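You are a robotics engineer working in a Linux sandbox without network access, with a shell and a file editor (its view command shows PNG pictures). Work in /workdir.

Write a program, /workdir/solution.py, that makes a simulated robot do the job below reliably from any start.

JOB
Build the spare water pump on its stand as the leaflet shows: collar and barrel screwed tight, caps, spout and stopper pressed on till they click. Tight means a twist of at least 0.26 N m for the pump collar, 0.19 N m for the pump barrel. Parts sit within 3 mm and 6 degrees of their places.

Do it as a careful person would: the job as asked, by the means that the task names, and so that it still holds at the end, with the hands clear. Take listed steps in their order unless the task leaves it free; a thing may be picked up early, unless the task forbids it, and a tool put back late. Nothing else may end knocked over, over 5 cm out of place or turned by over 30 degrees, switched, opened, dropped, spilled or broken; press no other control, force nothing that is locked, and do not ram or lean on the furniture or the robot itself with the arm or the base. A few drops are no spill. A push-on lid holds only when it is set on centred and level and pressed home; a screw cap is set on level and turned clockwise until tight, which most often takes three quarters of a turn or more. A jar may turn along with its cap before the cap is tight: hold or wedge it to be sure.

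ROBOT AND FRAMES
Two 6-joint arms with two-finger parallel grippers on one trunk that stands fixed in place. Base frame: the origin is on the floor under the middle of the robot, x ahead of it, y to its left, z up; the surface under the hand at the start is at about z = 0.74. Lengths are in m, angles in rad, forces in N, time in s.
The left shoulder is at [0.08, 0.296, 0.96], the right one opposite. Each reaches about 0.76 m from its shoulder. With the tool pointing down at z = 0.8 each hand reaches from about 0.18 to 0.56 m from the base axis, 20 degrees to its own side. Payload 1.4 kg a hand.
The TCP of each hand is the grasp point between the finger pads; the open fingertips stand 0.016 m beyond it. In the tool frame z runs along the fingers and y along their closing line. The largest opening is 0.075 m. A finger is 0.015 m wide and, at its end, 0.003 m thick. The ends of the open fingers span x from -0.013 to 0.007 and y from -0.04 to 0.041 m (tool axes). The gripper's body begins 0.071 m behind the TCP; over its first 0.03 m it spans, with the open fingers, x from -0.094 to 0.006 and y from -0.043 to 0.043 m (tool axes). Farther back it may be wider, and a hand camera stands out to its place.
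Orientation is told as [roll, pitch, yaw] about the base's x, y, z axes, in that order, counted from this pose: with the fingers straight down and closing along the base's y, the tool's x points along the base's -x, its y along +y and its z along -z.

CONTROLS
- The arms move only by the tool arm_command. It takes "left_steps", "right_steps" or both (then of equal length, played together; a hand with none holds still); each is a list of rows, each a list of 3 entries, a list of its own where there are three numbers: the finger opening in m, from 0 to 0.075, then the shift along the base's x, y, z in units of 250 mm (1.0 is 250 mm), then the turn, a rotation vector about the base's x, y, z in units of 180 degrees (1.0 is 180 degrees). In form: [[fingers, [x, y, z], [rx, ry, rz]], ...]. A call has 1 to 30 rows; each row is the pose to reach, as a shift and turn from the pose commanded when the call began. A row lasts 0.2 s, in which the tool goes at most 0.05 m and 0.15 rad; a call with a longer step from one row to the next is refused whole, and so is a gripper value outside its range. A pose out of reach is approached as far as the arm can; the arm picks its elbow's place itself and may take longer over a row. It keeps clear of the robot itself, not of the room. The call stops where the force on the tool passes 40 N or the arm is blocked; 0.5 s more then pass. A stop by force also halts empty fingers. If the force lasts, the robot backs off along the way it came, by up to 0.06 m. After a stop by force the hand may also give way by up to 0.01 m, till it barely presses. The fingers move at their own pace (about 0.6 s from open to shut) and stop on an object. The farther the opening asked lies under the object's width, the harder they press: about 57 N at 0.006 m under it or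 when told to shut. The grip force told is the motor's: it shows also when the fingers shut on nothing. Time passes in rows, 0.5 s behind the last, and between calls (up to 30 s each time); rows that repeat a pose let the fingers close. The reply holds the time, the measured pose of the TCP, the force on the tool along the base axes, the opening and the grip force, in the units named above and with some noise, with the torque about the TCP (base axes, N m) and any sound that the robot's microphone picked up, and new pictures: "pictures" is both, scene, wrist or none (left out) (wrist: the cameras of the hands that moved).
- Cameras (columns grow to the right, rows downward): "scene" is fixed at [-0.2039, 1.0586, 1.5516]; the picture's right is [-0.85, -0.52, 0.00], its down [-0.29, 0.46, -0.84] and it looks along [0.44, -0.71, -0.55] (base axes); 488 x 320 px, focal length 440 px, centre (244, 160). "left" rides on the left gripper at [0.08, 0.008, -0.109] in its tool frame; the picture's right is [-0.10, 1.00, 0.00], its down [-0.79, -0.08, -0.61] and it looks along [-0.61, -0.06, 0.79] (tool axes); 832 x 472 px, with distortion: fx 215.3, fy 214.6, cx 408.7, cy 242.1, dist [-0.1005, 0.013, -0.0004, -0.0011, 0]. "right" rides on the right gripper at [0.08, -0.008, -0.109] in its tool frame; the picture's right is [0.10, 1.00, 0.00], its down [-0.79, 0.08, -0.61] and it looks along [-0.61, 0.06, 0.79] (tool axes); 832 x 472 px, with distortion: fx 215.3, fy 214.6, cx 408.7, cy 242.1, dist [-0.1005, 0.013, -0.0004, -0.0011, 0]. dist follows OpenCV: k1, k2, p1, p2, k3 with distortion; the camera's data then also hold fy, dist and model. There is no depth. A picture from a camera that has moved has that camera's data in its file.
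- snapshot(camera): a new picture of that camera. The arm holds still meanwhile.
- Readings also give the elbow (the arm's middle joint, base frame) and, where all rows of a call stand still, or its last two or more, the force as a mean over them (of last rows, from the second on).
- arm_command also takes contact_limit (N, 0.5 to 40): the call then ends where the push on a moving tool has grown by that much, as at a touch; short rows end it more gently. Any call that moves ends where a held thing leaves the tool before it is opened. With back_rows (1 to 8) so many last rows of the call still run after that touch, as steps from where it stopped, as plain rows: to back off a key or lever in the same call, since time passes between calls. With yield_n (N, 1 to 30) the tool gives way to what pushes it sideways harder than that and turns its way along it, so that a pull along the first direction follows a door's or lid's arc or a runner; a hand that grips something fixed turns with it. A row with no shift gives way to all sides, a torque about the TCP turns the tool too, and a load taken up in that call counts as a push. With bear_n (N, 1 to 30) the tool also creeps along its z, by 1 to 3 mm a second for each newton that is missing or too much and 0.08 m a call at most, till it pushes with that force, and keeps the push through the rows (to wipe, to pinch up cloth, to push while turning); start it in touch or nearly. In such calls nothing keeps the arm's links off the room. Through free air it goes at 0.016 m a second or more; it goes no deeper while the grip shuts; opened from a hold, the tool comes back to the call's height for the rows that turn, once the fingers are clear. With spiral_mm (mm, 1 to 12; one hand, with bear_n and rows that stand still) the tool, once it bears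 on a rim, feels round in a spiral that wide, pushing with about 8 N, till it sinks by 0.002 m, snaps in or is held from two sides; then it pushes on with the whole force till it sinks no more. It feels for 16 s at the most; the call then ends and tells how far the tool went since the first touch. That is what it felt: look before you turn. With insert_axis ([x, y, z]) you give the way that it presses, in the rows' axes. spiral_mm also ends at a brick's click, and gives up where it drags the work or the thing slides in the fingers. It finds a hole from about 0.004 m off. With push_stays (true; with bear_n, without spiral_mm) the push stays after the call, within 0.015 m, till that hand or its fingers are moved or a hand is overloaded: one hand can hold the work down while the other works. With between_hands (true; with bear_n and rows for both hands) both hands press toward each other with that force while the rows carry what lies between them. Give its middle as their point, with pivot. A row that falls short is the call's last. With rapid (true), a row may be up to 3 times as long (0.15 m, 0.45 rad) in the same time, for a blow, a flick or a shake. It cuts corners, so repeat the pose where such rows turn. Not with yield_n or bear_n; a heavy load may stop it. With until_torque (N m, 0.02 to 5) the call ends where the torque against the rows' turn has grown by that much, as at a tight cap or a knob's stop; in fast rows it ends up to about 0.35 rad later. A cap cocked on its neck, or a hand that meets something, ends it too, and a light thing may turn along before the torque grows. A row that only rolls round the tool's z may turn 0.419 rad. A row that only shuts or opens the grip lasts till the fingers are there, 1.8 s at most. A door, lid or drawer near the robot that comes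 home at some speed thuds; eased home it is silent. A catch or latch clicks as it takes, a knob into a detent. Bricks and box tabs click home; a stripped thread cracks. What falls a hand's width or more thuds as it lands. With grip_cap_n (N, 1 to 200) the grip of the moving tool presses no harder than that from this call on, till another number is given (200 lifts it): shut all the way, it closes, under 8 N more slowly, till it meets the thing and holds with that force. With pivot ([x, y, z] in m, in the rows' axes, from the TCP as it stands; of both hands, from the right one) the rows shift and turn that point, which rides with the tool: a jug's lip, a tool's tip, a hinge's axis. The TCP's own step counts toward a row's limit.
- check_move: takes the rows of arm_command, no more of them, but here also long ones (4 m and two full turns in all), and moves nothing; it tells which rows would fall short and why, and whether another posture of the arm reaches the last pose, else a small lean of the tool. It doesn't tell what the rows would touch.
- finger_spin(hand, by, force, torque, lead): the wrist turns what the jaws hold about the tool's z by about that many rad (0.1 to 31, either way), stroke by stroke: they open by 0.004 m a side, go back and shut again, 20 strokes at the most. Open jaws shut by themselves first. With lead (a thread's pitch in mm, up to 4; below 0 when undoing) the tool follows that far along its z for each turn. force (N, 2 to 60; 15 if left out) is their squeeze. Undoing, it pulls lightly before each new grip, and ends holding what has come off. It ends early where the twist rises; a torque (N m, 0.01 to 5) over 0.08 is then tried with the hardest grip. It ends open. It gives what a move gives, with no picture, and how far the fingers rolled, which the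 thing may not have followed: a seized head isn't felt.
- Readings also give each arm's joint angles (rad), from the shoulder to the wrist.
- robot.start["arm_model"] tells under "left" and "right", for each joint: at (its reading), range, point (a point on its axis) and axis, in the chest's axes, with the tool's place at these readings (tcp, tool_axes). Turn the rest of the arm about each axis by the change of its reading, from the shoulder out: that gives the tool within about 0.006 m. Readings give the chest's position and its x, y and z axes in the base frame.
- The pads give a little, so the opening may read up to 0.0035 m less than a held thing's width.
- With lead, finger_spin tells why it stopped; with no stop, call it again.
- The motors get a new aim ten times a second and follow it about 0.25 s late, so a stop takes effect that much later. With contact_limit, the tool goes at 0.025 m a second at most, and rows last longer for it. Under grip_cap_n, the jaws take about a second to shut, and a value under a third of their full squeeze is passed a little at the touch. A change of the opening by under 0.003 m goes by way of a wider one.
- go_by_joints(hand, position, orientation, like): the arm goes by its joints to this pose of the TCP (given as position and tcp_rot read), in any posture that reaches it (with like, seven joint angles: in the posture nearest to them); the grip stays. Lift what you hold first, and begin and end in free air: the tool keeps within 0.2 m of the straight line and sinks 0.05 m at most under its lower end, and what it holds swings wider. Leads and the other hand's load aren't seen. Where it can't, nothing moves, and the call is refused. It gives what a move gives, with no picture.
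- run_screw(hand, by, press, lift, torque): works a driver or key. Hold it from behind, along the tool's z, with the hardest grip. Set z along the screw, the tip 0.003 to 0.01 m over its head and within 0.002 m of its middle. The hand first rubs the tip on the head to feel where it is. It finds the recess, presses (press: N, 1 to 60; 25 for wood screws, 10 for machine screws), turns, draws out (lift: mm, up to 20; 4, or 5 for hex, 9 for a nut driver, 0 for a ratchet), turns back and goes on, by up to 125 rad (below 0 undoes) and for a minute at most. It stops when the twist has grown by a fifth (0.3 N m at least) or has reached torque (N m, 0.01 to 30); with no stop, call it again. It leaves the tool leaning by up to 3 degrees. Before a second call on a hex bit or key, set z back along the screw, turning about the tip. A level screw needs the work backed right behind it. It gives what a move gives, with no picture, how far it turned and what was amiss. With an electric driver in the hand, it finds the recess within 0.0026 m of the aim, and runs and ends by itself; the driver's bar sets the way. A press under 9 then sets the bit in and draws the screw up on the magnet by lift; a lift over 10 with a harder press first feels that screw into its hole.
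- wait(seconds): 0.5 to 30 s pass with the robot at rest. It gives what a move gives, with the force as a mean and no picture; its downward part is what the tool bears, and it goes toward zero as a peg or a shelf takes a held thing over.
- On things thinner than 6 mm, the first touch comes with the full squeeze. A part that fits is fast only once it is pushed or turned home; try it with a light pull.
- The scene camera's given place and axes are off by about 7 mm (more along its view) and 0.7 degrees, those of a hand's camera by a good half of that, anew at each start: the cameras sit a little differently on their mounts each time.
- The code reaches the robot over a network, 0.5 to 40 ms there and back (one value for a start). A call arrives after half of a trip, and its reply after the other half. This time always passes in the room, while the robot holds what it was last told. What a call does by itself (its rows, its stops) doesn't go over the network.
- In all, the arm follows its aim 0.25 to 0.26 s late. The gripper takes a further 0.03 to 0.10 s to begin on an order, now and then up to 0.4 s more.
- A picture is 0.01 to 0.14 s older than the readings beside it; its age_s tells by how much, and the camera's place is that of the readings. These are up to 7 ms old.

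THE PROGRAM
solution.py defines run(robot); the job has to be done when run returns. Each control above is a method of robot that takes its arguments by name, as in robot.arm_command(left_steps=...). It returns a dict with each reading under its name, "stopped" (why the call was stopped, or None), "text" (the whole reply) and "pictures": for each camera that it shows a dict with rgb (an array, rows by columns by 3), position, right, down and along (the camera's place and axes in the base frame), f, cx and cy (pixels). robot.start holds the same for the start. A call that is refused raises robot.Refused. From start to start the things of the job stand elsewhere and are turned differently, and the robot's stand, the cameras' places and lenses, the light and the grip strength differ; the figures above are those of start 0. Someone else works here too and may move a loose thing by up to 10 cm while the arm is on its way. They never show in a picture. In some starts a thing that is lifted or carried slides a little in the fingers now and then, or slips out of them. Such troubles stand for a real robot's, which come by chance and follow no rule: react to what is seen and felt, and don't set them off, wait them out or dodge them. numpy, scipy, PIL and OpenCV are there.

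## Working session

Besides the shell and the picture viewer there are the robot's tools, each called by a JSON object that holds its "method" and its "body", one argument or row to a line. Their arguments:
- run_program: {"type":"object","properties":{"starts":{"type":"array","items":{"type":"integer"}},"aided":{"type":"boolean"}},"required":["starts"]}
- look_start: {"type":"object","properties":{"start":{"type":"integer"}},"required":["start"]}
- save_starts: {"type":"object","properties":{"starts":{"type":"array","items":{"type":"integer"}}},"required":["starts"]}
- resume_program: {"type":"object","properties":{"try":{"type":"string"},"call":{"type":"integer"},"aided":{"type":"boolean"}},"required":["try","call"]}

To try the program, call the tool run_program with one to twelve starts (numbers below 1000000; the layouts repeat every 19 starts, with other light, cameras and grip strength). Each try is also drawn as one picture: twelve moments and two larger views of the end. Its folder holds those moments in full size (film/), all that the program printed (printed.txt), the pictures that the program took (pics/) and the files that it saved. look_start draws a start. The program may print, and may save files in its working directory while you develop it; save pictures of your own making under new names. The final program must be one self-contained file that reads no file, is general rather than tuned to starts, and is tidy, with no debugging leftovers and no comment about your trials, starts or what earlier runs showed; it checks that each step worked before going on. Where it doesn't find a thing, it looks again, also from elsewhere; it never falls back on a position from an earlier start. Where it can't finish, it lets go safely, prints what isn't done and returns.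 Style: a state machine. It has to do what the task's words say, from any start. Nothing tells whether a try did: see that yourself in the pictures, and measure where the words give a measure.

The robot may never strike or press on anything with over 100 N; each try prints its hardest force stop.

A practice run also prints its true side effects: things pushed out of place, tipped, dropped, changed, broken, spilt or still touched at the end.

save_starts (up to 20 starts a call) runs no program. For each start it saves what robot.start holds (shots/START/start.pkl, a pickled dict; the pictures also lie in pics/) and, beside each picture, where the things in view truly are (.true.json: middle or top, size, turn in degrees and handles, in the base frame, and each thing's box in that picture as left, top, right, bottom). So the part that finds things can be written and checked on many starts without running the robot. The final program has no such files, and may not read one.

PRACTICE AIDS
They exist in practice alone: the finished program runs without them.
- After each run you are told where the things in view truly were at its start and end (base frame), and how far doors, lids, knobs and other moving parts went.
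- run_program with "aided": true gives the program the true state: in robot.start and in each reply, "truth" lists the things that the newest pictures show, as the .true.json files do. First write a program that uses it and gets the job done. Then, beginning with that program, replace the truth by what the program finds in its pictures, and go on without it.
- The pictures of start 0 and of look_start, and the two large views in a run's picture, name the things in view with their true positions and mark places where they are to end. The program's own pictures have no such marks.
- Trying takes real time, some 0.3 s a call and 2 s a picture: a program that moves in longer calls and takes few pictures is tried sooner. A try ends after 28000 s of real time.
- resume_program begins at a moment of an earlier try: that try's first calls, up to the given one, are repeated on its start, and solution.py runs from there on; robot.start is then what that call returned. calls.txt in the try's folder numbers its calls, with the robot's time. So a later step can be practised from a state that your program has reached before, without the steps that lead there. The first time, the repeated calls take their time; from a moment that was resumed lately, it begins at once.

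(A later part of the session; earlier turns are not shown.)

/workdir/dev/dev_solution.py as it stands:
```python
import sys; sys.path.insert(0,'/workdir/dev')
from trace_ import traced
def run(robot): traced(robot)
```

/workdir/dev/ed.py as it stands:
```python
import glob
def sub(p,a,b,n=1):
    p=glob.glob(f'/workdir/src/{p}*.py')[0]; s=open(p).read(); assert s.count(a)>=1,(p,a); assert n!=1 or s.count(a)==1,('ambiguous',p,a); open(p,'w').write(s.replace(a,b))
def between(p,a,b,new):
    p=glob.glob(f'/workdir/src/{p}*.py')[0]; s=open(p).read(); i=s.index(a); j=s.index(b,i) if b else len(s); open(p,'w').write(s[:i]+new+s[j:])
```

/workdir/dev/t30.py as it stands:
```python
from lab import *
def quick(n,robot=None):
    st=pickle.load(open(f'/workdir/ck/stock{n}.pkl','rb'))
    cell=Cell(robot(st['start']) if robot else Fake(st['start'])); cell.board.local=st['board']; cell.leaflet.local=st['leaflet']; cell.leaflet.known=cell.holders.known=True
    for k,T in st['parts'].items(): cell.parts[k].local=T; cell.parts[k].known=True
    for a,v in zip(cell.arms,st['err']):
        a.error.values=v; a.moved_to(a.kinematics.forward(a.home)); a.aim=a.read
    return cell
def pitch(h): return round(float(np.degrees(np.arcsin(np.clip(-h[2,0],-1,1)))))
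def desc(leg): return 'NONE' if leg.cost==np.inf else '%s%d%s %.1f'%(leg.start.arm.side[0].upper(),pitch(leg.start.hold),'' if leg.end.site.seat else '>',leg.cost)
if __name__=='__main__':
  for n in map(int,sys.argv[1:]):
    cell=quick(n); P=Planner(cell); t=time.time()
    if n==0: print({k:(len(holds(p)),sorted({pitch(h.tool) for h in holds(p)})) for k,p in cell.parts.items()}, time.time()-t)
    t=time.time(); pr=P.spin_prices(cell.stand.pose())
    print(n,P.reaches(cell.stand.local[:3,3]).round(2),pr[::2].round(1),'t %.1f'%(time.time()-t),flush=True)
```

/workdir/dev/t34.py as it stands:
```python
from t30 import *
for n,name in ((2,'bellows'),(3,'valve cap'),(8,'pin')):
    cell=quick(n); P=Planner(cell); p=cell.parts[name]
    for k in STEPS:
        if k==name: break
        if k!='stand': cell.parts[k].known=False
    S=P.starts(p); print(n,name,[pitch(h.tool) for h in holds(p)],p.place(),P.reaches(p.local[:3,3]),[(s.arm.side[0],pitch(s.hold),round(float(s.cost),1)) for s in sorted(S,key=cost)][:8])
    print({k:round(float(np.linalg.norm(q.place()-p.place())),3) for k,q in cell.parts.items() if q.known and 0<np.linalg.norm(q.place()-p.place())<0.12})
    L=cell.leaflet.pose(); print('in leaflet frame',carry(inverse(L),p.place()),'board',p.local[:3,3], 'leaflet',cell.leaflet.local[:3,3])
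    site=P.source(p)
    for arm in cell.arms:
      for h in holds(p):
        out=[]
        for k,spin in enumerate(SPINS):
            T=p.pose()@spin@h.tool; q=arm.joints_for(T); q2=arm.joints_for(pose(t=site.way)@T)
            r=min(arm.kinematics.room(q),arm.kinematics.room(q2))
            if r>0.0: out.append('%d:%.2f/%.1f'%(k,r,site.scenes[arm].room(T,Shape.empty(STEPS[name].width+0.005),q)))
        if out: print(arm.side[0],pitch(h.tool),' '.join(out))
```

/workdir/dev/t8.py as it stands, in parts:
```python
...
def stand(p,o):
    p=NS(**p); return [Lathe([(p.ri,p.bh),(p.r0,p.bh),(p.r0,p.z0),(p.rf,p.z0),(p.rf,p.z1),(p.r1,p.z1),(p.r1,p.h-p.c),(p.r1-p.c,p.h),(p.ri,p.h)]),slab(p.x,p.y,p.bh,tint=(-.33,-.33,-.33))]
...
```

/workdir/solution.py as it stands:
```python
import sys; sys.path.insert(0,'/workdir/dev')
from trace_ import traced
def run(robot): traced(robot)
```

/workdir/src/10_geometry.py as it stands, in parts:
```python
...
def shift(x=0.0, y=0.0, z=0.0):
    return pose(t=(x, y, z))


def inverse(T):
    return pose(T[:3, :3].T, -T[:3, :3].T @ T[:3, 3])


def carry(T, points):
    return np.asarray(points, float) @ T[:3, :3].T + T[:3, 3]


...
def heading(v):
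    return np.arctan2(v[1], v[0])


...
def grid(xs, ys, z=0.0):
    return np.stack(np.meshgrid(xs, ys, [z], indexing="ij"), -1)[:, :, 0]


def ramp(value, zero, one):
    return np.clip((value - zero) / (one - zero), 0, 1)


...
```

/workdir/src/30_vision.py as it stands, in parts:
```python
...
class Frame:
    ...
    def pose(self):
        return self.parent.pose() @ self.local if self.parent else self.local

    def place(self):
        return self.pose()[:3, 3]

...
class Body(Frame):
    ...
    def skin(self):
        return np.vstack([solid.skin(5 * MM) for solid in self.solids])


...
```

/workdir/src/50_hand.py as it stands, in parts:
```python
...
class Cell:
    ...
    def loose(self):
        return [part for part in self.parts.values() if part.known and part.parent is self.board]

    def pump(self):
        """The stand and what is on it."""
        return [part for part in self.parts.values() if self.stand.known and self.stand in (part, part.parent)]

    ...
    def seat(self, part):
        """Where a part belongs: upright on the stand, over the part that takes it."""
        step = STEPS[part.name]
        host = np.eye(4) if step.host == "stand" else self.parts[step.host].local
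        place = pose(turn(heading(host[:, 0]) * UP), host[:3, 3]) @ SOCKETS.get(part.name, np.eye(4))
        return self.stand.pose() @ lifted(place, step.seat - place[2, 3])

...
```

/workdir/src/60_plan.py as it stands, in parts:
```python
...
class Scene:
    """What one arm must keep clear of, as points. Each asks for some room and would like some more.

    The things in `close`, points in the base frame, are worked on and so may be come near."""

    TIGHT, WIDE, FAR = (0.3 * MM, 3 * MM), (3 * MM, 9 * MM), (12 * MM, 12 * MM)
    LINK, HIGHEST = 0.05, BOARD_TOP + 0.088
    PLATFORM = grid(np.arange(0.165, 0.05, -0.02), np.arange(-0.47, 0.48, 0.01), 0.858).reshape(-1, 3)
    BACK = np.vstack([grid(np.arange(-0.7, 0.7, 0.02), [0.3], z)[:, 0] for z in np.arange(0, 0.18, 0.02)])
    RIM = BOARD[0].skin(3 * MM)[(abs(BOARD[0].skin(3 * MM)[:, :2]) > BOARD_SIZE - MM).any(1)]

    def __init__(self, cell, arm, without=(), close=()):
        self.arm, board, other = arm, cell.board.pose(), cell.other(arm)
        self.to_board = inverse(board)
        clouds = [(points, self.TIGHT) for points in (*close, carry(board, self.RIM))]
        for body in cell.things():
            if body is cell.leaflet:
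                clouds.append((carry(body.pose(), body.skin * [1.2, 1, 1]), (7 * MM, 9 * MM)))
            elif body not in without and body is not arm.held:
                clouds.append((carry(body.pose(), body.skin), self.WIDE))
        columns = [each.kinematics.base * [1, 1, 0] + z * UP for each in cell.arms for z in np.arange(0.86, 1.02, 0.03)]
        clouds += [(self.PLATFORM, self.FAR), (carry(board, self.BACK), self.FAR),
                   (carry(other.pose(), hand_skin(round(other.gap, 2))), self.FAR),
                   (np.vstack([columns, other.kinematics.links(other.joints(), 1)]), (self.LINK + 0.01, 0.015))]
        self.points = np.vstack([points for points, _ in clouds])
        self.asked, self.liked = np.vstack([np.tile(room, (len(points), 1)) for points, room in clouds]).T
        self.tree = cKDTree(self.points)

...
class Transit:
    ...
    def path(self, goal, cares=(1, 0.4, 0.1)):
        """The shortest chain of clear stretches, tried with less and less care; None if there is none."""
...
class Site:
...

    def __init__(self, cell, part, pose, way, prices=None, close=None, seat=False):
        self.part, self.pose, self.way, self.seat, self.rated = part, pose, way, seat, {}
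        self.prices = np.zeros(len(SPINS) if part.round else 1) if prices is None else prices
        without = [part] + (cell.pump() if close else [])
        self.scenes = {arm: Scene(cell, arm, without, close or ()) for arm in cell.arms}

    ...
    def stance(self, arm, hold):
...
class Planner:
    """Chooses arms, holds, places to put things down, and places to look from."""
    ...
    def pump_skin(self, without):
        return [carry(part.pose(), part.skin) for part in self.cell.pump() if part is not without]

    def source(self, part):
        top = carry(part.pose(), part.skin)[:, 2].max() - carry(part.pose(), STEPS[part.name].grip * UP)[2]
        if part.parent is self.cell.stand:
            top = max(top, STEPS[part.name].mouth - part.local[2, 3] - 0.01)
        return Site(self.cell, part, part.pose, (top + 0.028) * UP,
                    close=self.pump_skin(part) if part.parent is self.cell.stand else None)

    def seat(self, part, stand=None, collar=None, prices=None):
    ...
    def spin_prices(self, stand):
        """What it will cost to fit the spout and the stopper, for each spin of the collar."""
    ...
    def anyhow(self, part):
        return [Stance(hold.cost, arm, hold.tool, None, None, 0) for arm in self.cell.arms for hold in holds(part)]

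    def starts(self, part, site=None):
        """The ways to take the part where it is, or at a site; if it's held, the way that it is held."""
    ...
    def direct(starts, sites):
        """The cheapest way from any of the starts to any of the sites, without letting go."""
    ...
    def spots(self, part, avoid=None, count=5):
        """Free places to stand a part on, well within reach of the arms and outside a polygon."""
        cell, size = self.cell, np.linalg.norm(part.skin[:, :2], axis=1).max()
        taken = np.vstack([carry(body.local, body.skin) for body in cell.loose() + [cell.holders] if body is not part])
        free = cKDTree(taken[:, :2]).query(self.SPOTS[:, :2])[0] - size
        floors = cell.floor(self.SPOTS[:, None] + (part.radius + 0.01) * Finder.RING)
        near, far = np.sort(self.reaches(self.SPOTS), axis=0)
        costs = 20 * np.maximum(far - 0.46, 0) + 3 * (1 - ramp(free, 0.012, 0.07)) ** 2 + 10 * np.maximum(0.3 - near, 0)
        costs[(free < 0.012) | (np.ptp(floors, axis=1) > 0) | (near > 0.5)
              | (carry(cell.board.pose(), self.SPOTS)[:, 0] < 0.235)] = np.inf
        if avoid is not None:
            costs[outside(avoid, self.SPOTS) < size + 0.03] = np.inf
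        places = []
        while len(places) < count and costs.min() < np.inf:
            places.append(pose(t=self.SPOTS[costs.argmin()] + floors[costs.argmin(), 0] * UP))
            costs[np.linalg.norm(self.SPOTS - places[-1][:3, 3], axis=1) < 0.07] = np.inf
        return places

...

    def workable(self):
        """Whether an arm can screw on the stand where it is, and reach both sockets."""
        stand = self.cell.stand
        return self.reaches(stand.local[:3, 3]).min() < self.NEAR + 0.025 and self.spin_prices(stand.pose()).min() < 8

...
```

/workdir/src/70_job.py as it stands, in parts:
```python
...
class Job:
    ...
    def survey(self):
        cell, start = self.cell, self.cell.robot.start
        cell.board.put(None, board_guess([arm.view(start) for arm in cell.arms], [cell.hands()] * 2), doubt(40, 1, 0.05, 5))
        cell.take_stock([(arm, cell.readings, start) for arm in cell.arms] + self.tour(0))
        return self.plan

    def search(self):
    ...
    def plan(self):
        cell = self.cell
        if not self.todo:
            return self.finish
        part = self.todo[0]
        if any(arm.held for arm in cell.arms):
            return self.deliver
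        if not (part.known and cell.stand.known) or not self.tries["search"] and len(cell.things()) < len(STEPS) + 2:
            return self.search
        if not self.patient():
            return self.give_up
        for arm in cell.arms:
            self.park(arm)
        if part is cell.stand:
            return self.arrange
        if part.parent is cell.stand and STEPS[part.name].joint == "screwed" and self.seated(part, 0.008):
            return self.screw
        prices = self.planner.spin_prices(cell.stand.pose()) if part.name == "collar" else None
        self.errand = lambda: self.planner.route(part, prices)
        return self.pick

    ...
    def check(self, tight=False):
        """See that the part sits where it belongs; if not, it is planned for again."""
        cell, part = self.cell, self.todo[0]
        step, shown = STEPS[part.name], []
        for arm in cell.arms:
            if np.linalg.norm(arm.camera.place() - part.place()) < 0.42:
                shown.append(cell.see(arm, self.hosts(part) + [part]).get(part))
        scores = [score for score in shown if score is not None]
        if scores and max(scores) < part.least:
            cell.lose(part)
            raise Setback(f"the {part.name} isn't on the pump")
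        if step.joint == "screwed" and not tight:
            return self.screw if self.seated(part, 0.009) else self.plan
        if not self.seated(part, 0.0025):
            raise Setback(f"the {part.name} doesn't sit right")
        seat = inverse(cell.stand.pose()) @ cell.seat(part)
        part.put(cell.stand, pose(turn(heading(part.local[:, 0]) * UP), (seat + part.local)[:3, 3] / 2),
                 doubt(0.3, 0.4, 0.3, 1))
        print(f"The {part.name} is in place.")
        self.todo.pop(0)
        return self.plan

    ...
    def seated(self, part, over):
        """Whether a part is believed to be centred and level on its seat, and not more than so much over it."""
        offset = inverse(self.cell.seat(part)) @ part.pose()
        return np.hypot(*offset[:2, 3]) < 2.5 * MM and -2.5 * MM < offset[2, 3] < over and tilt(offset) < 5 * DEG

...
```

```bash
cd /workdir; ls shots/2/pics; python - <<'EOF'
import cv2,glob,numpy as np
ims=[]
for n in (2,3,9,16):
    f=glob.glob(f'/workdir/shots/{n}/pics/*scene.png')[0]; ims.append(cv2.resize(cv2.imread(f),None,fx=1.6,fy=1.6,interpolation=cv2.INTER_CUBIC))
cv2.imwrite('/workdir/v/a.png',np.vstack([np.hstack(ims[:2]),np.hstack(ims[2:])]))
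EOF
```

```text
000_left.json
000_left.png
000_left.true.json
000_right.json
000_right.png
000_right.true.json
000_scene.json
000_scene.png
000_scene.true.json
```

View /workdir/v/a.png

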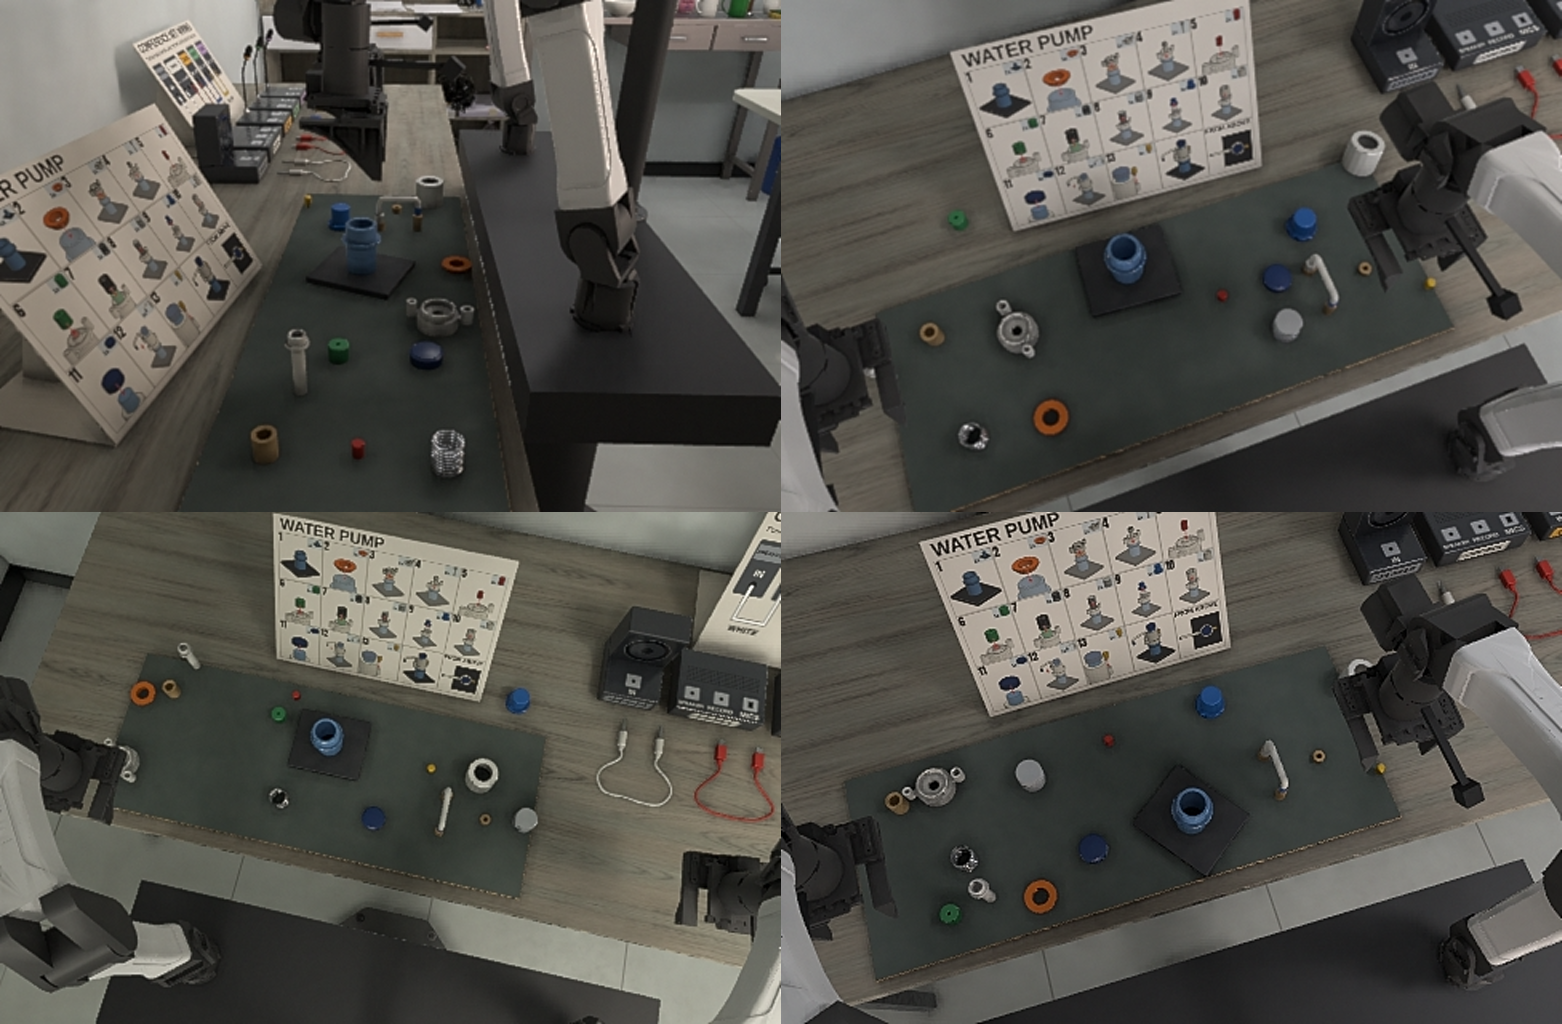

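```bash
cd /workdir; cat > /tmp/e.py <<'EOF'
import sys; sys.path.insert(0,'dev')
from ed import *
sub('60','''    BACK = np.vstack([grid(np.arange(-0.7, 0.7, 0.02), [0.3], z)[:, 0] for z in np.arange(0, 0.18, 0.02)])
''','''    FENCE = np.vstack([np.linspace((*a, z), (*b, z), count) for z in np.arange(0, 0.18, 0.02) for a, b, count in (
        ((-0.7, 0.42), (0.48, 0.42), 60), ((0.48, 0.42), (0.48, 0.2), 12), ((0.48, 0.2), (0.7, 0.2), 12))])
''')
sub('60','carry(board, self.BACK)','carry(board, self.FENCE)')
sub('70','''            return self.screw if self.seated(part, 0.009) else self.plan
''','''            return self.plan
''')
sub('70','self.seated(part, 0.008)','self.seated(part, 0.009)')
EOF
python /tmp/e.py; cd dev; python t34.py | grep -v "^[lr] "; cat > t35.py <<'EOF'
from t30 import *
for n in map(int,sys.argv[1:]):
    cell=quick(n); P=Planner(cell); sp,st=cell.parts['spout'],cell.parts['stopper']
    print(n,cell.stand.place(),'stopper',st.place(),[(s.arm.side[0],pitch(s.hold),round(float(s.cost),1)) for s in P.starts(st)])
    S=P.starts(sp)
    for k in range(0,24,2):
        site=P.seat(sp,cell.stand.pose(),SPINS[k]); a=P.direct(S,[site]); s2=P.seat(st,cell.stand.pose(),SPINS[k])
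        print(round(heading(-site.pose()[:,1])/DEG),desc(a),'| stopper',' '.join('%s%d:%.1f'%(w.arm.side[0],pitch(w.hold),c) for w in P.anyhow(st) for c in [s2.stance(w.arm,w.hold).cost] if c<9))
EOF
python t35.py 10
```

```text
2 bellows [0, 12, 24, 36, 44, 52, 65, 80, -15, -50, -65] [ 0.6099 -0.1249  0.7401] [0.6948 0.5771] [('r', 36, 0.6), ('r', 24, 0.7), ('r', 44, 0.8), ('r', 52, 0.9), ('r', -15, 1.9), ('r', -50, 2.2)]
{}
in leaflet frame [0.3548 0.0316 0.    ] board [ 0.21    0.2971 -0.009 ] leaflet [-0.1451  0.3257 -0.009 ]
3 valve cap [0, 12, 24, 36, 44, 52, 65, 80, -15, -50, -65] [0.656  0.2541 0.7399] [0.5977 0.8137] [('l', 44, 1.0), ('l', 36, 1.5)]
{}
in leaflet frame [-0.292  -0.0563 -0.    ] board [-0.2543  0.2676 -0.009 ] leaflet [ 0.0406  0.3061 -0.009 ]
8 pin [0, 12, 24, 36, 44, 52, 65, 80, -15, -50, -65] [0.5495 0.0504 0.749 ] [0.5494 0.6018] [('l', 24, 0.4), ('l', 36, 0.6), ('r', 36, 0.6), ('l', 44, 0.8), ('r', 44, 0.8), ('r', 52, 1.0), ('l', 52, 1.0)]
{}
in leaflet frame [ 0.2175 -0.1667  0.0089] board [ 0.1505  0.1237 -0.0001] leaflet [-0.0726  0.2828 -0.009 ]
10 [0.3477 0.0148 0.7488] stopper [0.2108 0.0518 0.749 ] [('l', 0, 1.6), ('l', 52, 2.8), ('l', -15, 0.8), ('r', 0, 1.6), ('r', -15, 0.7)]
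-13 NONE | stopper l36:0.1 l44:0.6 l65:1.6 l80:2.1 l-15:1.3 r0:0.1 r12:1.5 r36:0.1 r44:0.6 r-15:0.2
17 NONE | stopper l0:0.1 l12:0.8 l36:0.2 l44:0.6 l-15:0.2 r36:0.0 r44:0.4 r65:1.6 r80:2.3 r-15:3.0
47 L12 1.5 | stopper l0:0.1 l12:0.4 l36:1.8 l44:0.5 l-15:0.2 l-50:2.3 r36:0.0 r44:0.0 r52:0.0 r65:0.0 r80:0.4
77 L12 0.8 | stopper l0:0.4 l12:0.3 l-15:3.4 l-50:2.8 r36:0.1 r44:0.1 r52:0.0 r65:0.1 r80:0.2 r-15:3.0 r-50:1.1 r-65:1.3
107 L12 0.7 | stopper l12:0.3 r0:0.1 r12:1.2 r36:0.2 r44:0.2 r52:0.2 r65:0.3 r80:0.4 r-15:0.2 r-50:0.2 r-65:0.4
137 L12 0.7 | stopper l12:0.3 r0:0.1 r12:0.4 r36:1.1 r44:0.3 r52:0.4 r65:0.7 r80:1.7 r-15:0.2 r-50:0.3 r-65:1.0
167 L12 0.7 | stopper l12:0.3 r0:0.3 r12:0.3 r65:2.9 r-15:3.2 r-50:2.7 r-65:3.0
-163 R12 0.7 | stopper l0:0.4 l12:0.3 l65:2.6 l-15:3.2 l-50:2.6 l-65:2.8 r12:0.2
-133 R12 0.7 | stopper l0:0.1 l12:0.4 l36:1.0 l44:0.3 l52:0.3 l65:0.6 l80:0.9 l-15:0.2 l-50:0.2 l-65:0.8 r12:0.2
-103 R12 0.7 | stopper l0:0.1 l36:0.1 l44:0.1 l52:0.2 l65:0.2 l80:0.3 l-15:0.2 l-50:0.2 l-65:0.4 r12:0.3
-73 R12 0.7 | stopper l36:0.0 l44:0.0 l52:0.0 l65:0.0 l80:0.3 l-15:3.3 l-50:1.1 l-65:1.3 r0:0.3 r12:0.3 r-15:3.1 r-50:2.6
-43 R0 1.2 | stopper l36:0.0 l44:0.0 l52:0.0 l65:0.0 l80:1.1 l-50:3.4 r0:0.1 r12:0.4 r36:0.9 r44:0.6 r-15:0.2
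```

```bash
cd /workdir; cat > /tmp/e.py <<'EOF'
import sys; sys.path.insert(0,'dev')
from ed import *
sub('50','''        host = np.eye(4) if step.host == "stand" else self.parts[step.host].local
''','''        host = self.parts[step.host]
        host = host.local if host.parent is self.stand else np.eye(4) if host is self.stand else (
            inverse(self.stand.pose()) @ self.seat(host))
''')
sub('60','''    def source(self, part):
        top =''','''    def source(self, part, more=()):
        top =''')
sub('60','''                    close=self.pump_skin(part) if part.parent is self.cell.stand else None)
''','''                    close=self.pump_skin(part) if part.parent is self.cell.stand else None, more=more)
''')
sub('60','''close=None, seat=False):''','''close=None, seat=False, more=()):''')
sub('60','''Scene(cell, arm, without, close or ()) for''','''Scene(cell, arm, without, [*(close or ()), *more]) for''')
sub('60','''    def workable(self):''','''    def hemmed(self, parts):
        """Those of the parts that will be hard to take once the ones before them are on the pump."""
        cell = self.cell
        for k, part in enumerate(parts):
            if k and part in cell.loose() and part.name != "spout" and np.hypot(*(part.place() - cell.stand.place())[:2]) < 0.25:
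                grown = [carry(cell.seat(earlier) @ shift(*aside), earlier.skin[::3]) for earlier in parts[:k]
                         for aside in 5 * MM * np.vstack([np.eye(3), -np.eye(2, 3)])]
                if min(map(cost, self.starts(part, self.source(part, grown))), default=np.inf) > 2.5:
                    yield part

    def workable(self):''')
sub('70','''        prices = self.planner.spin_prices(cell.stand.pose()) if part.name == "collar" else None
''','''        for later in self.planner.hemmed(self.todo) if part.name == "tube" else ():
            self.errand = functools.partial(self.planner.aside, later)
            if not self.tries[later, "aside"] and self.errand().cost < np.inf:
                self.tries[later, "aside"] += 1
                return self.pick
        prices = self.planner.spin_prices(cell.stand.pose()) if part.name == "collar" else None
''')
sub('60','''        costs = 20 * np.maximum(far - 0.46, 0) + 3 * (1 - ramp(free, 0.012, 0.07)) ** 2 + 10 * np.maximum(0.3 - near, 0)
''','''        costs = (20 * np.maximum(far - 0.46, 0) + 3 * (1 - ramp(free, 0.012, 0.07)) ** 2 + 10 * np.maximum(0.3 - near, 0)
                 + 3 * ramp(np.linalg.norm(self.SPOTS - cell.stand.local[:3, 3], axis=1), 0.19, 0.11))
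''')
EOF
python /tmp/e.py; cd dev; (timeout 500 python dry.py 10 2 > /tmp/a.txt 2>&1 &) ; timeout 500 python dry.py 3 0 | cut -c1-900; sleep 20; cat /tmp/a.txt | cut -c1-900
```

```text
3 SLIDE155 stand:L12/18(0.3) seal:L0/18(0.1) >0.0 o32/83 colla:L0/18(0.1) >0.7 o26/126 tube:L12/18(0.1) >0.6 o27/112 pin:R12/18(0.2) >0.0 o27/120 valve:L44/12(1.0) >0.0 o22/111 sprin:L12/18(0.2) >0.0 o27/127 bello:R12/18(0.1) >0.0 o27/120 plung:R12/18(0.1) >0.0 o27/120 barre:R12/18(0.2) >0.0 o27/90 push :R12/18(0.2) >0.0 o27/90 spout:R36/18(0.6) >0.0 o27/89 stopp:R12/18(0.2) >0.3 o27/121 The pump is built. | strokes [6, 6] calls 299 rows 3650 pics 112 t 96
0 seal:L0/18(0.1) >0.0 o26/95 colla:L0/18(0.1) >0.9 o26/80 tube:L12/18(0.2) >0.6 o26/93 pin:L0/18(0.1) >0.0 o26/79 valve:L12/18(0.2) >0.0 o26/93 sprin:L12/18(0.2) >0.0 o26/93 bello:L12/18(0.1) >0.0 o26/93 plung:L12/18(0.1) >0.0 o26/93 barre:L12/18(0.1) >0.0 o26/93 push :L12/18(0.4) >0.0 o26/93 spout:L24/18(0.5) >0.5 o26/92 stopp:L12/18(1.7) >0.2 o26/94 The pump is built. | strokes [6, 6] calls 283 rows 3378 pics 110 t 66
10 seal:L-15/18(0.7) >0.1 o26/97 colla:L0/18(0.1) >1.0 o32/94 stopp:R-15/18(1.4) v tube:L12/18(0.2) >0.6 o32/92 pin:L24/18(0.4) >0.0 o26/106 valve:R12/18(0.2) >0.0 o27/111 sprin:L12/18(0.1) >0.0 o26/107 bello:R12/18(0.1) >0.0 o27/81 plung:R12/18(0.2) >0.0 o27/81 barre:R12/18(0.1) >0.1 o27/96 push :R-15/8(2.1) >0.2 o27/93 spout:L12/18(0.7) >0.0 o27/91 stopp:R0/18(0.1) >0.1 o32/100 The pump is built. | strokes [6, 6] calls 303 rows 3749 pics 114 t 94
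```

```bash
cd /workdir; sleep 30; cat /tmp/a.txt | tail -1 | cut -c1-700; pkill -f dry.py; cp dev/dev_solution.py solution.py; free -m
```

```text
2 seal:R-15/18(0.9) >0.1 o27/78 colla:L-15/18(0.7) >1.0 o26/75 tube:L12/18(0.1) >0.6 o26/115 pin:L0/18(0.1) >0.0 o33/116 valve:L12/18(0.1) >0.0 o27/115 sprin:L0/18(0.1) >0.1 o26/93 bello:R36/18(0.6) >0.0 o22/131 plung:R12/18(0.1) >0.0 o27/103 barre:R-15/18(0.7) >0.2 o27/78 push :L-15/18(0.7) >0.2 o26/89 spout:R12/18(0.7) >0.0 o27/87 stopp:R12/18(0.1) >0.3 o33/118 The pump is built. | strokes [6, 6] calls 289 rows 3508 pics 110 t 96
               total        used        free      shared  buff/cache   available
Mem:            3987         358        3611          13         238        3628
Swap:              0           0           0
```

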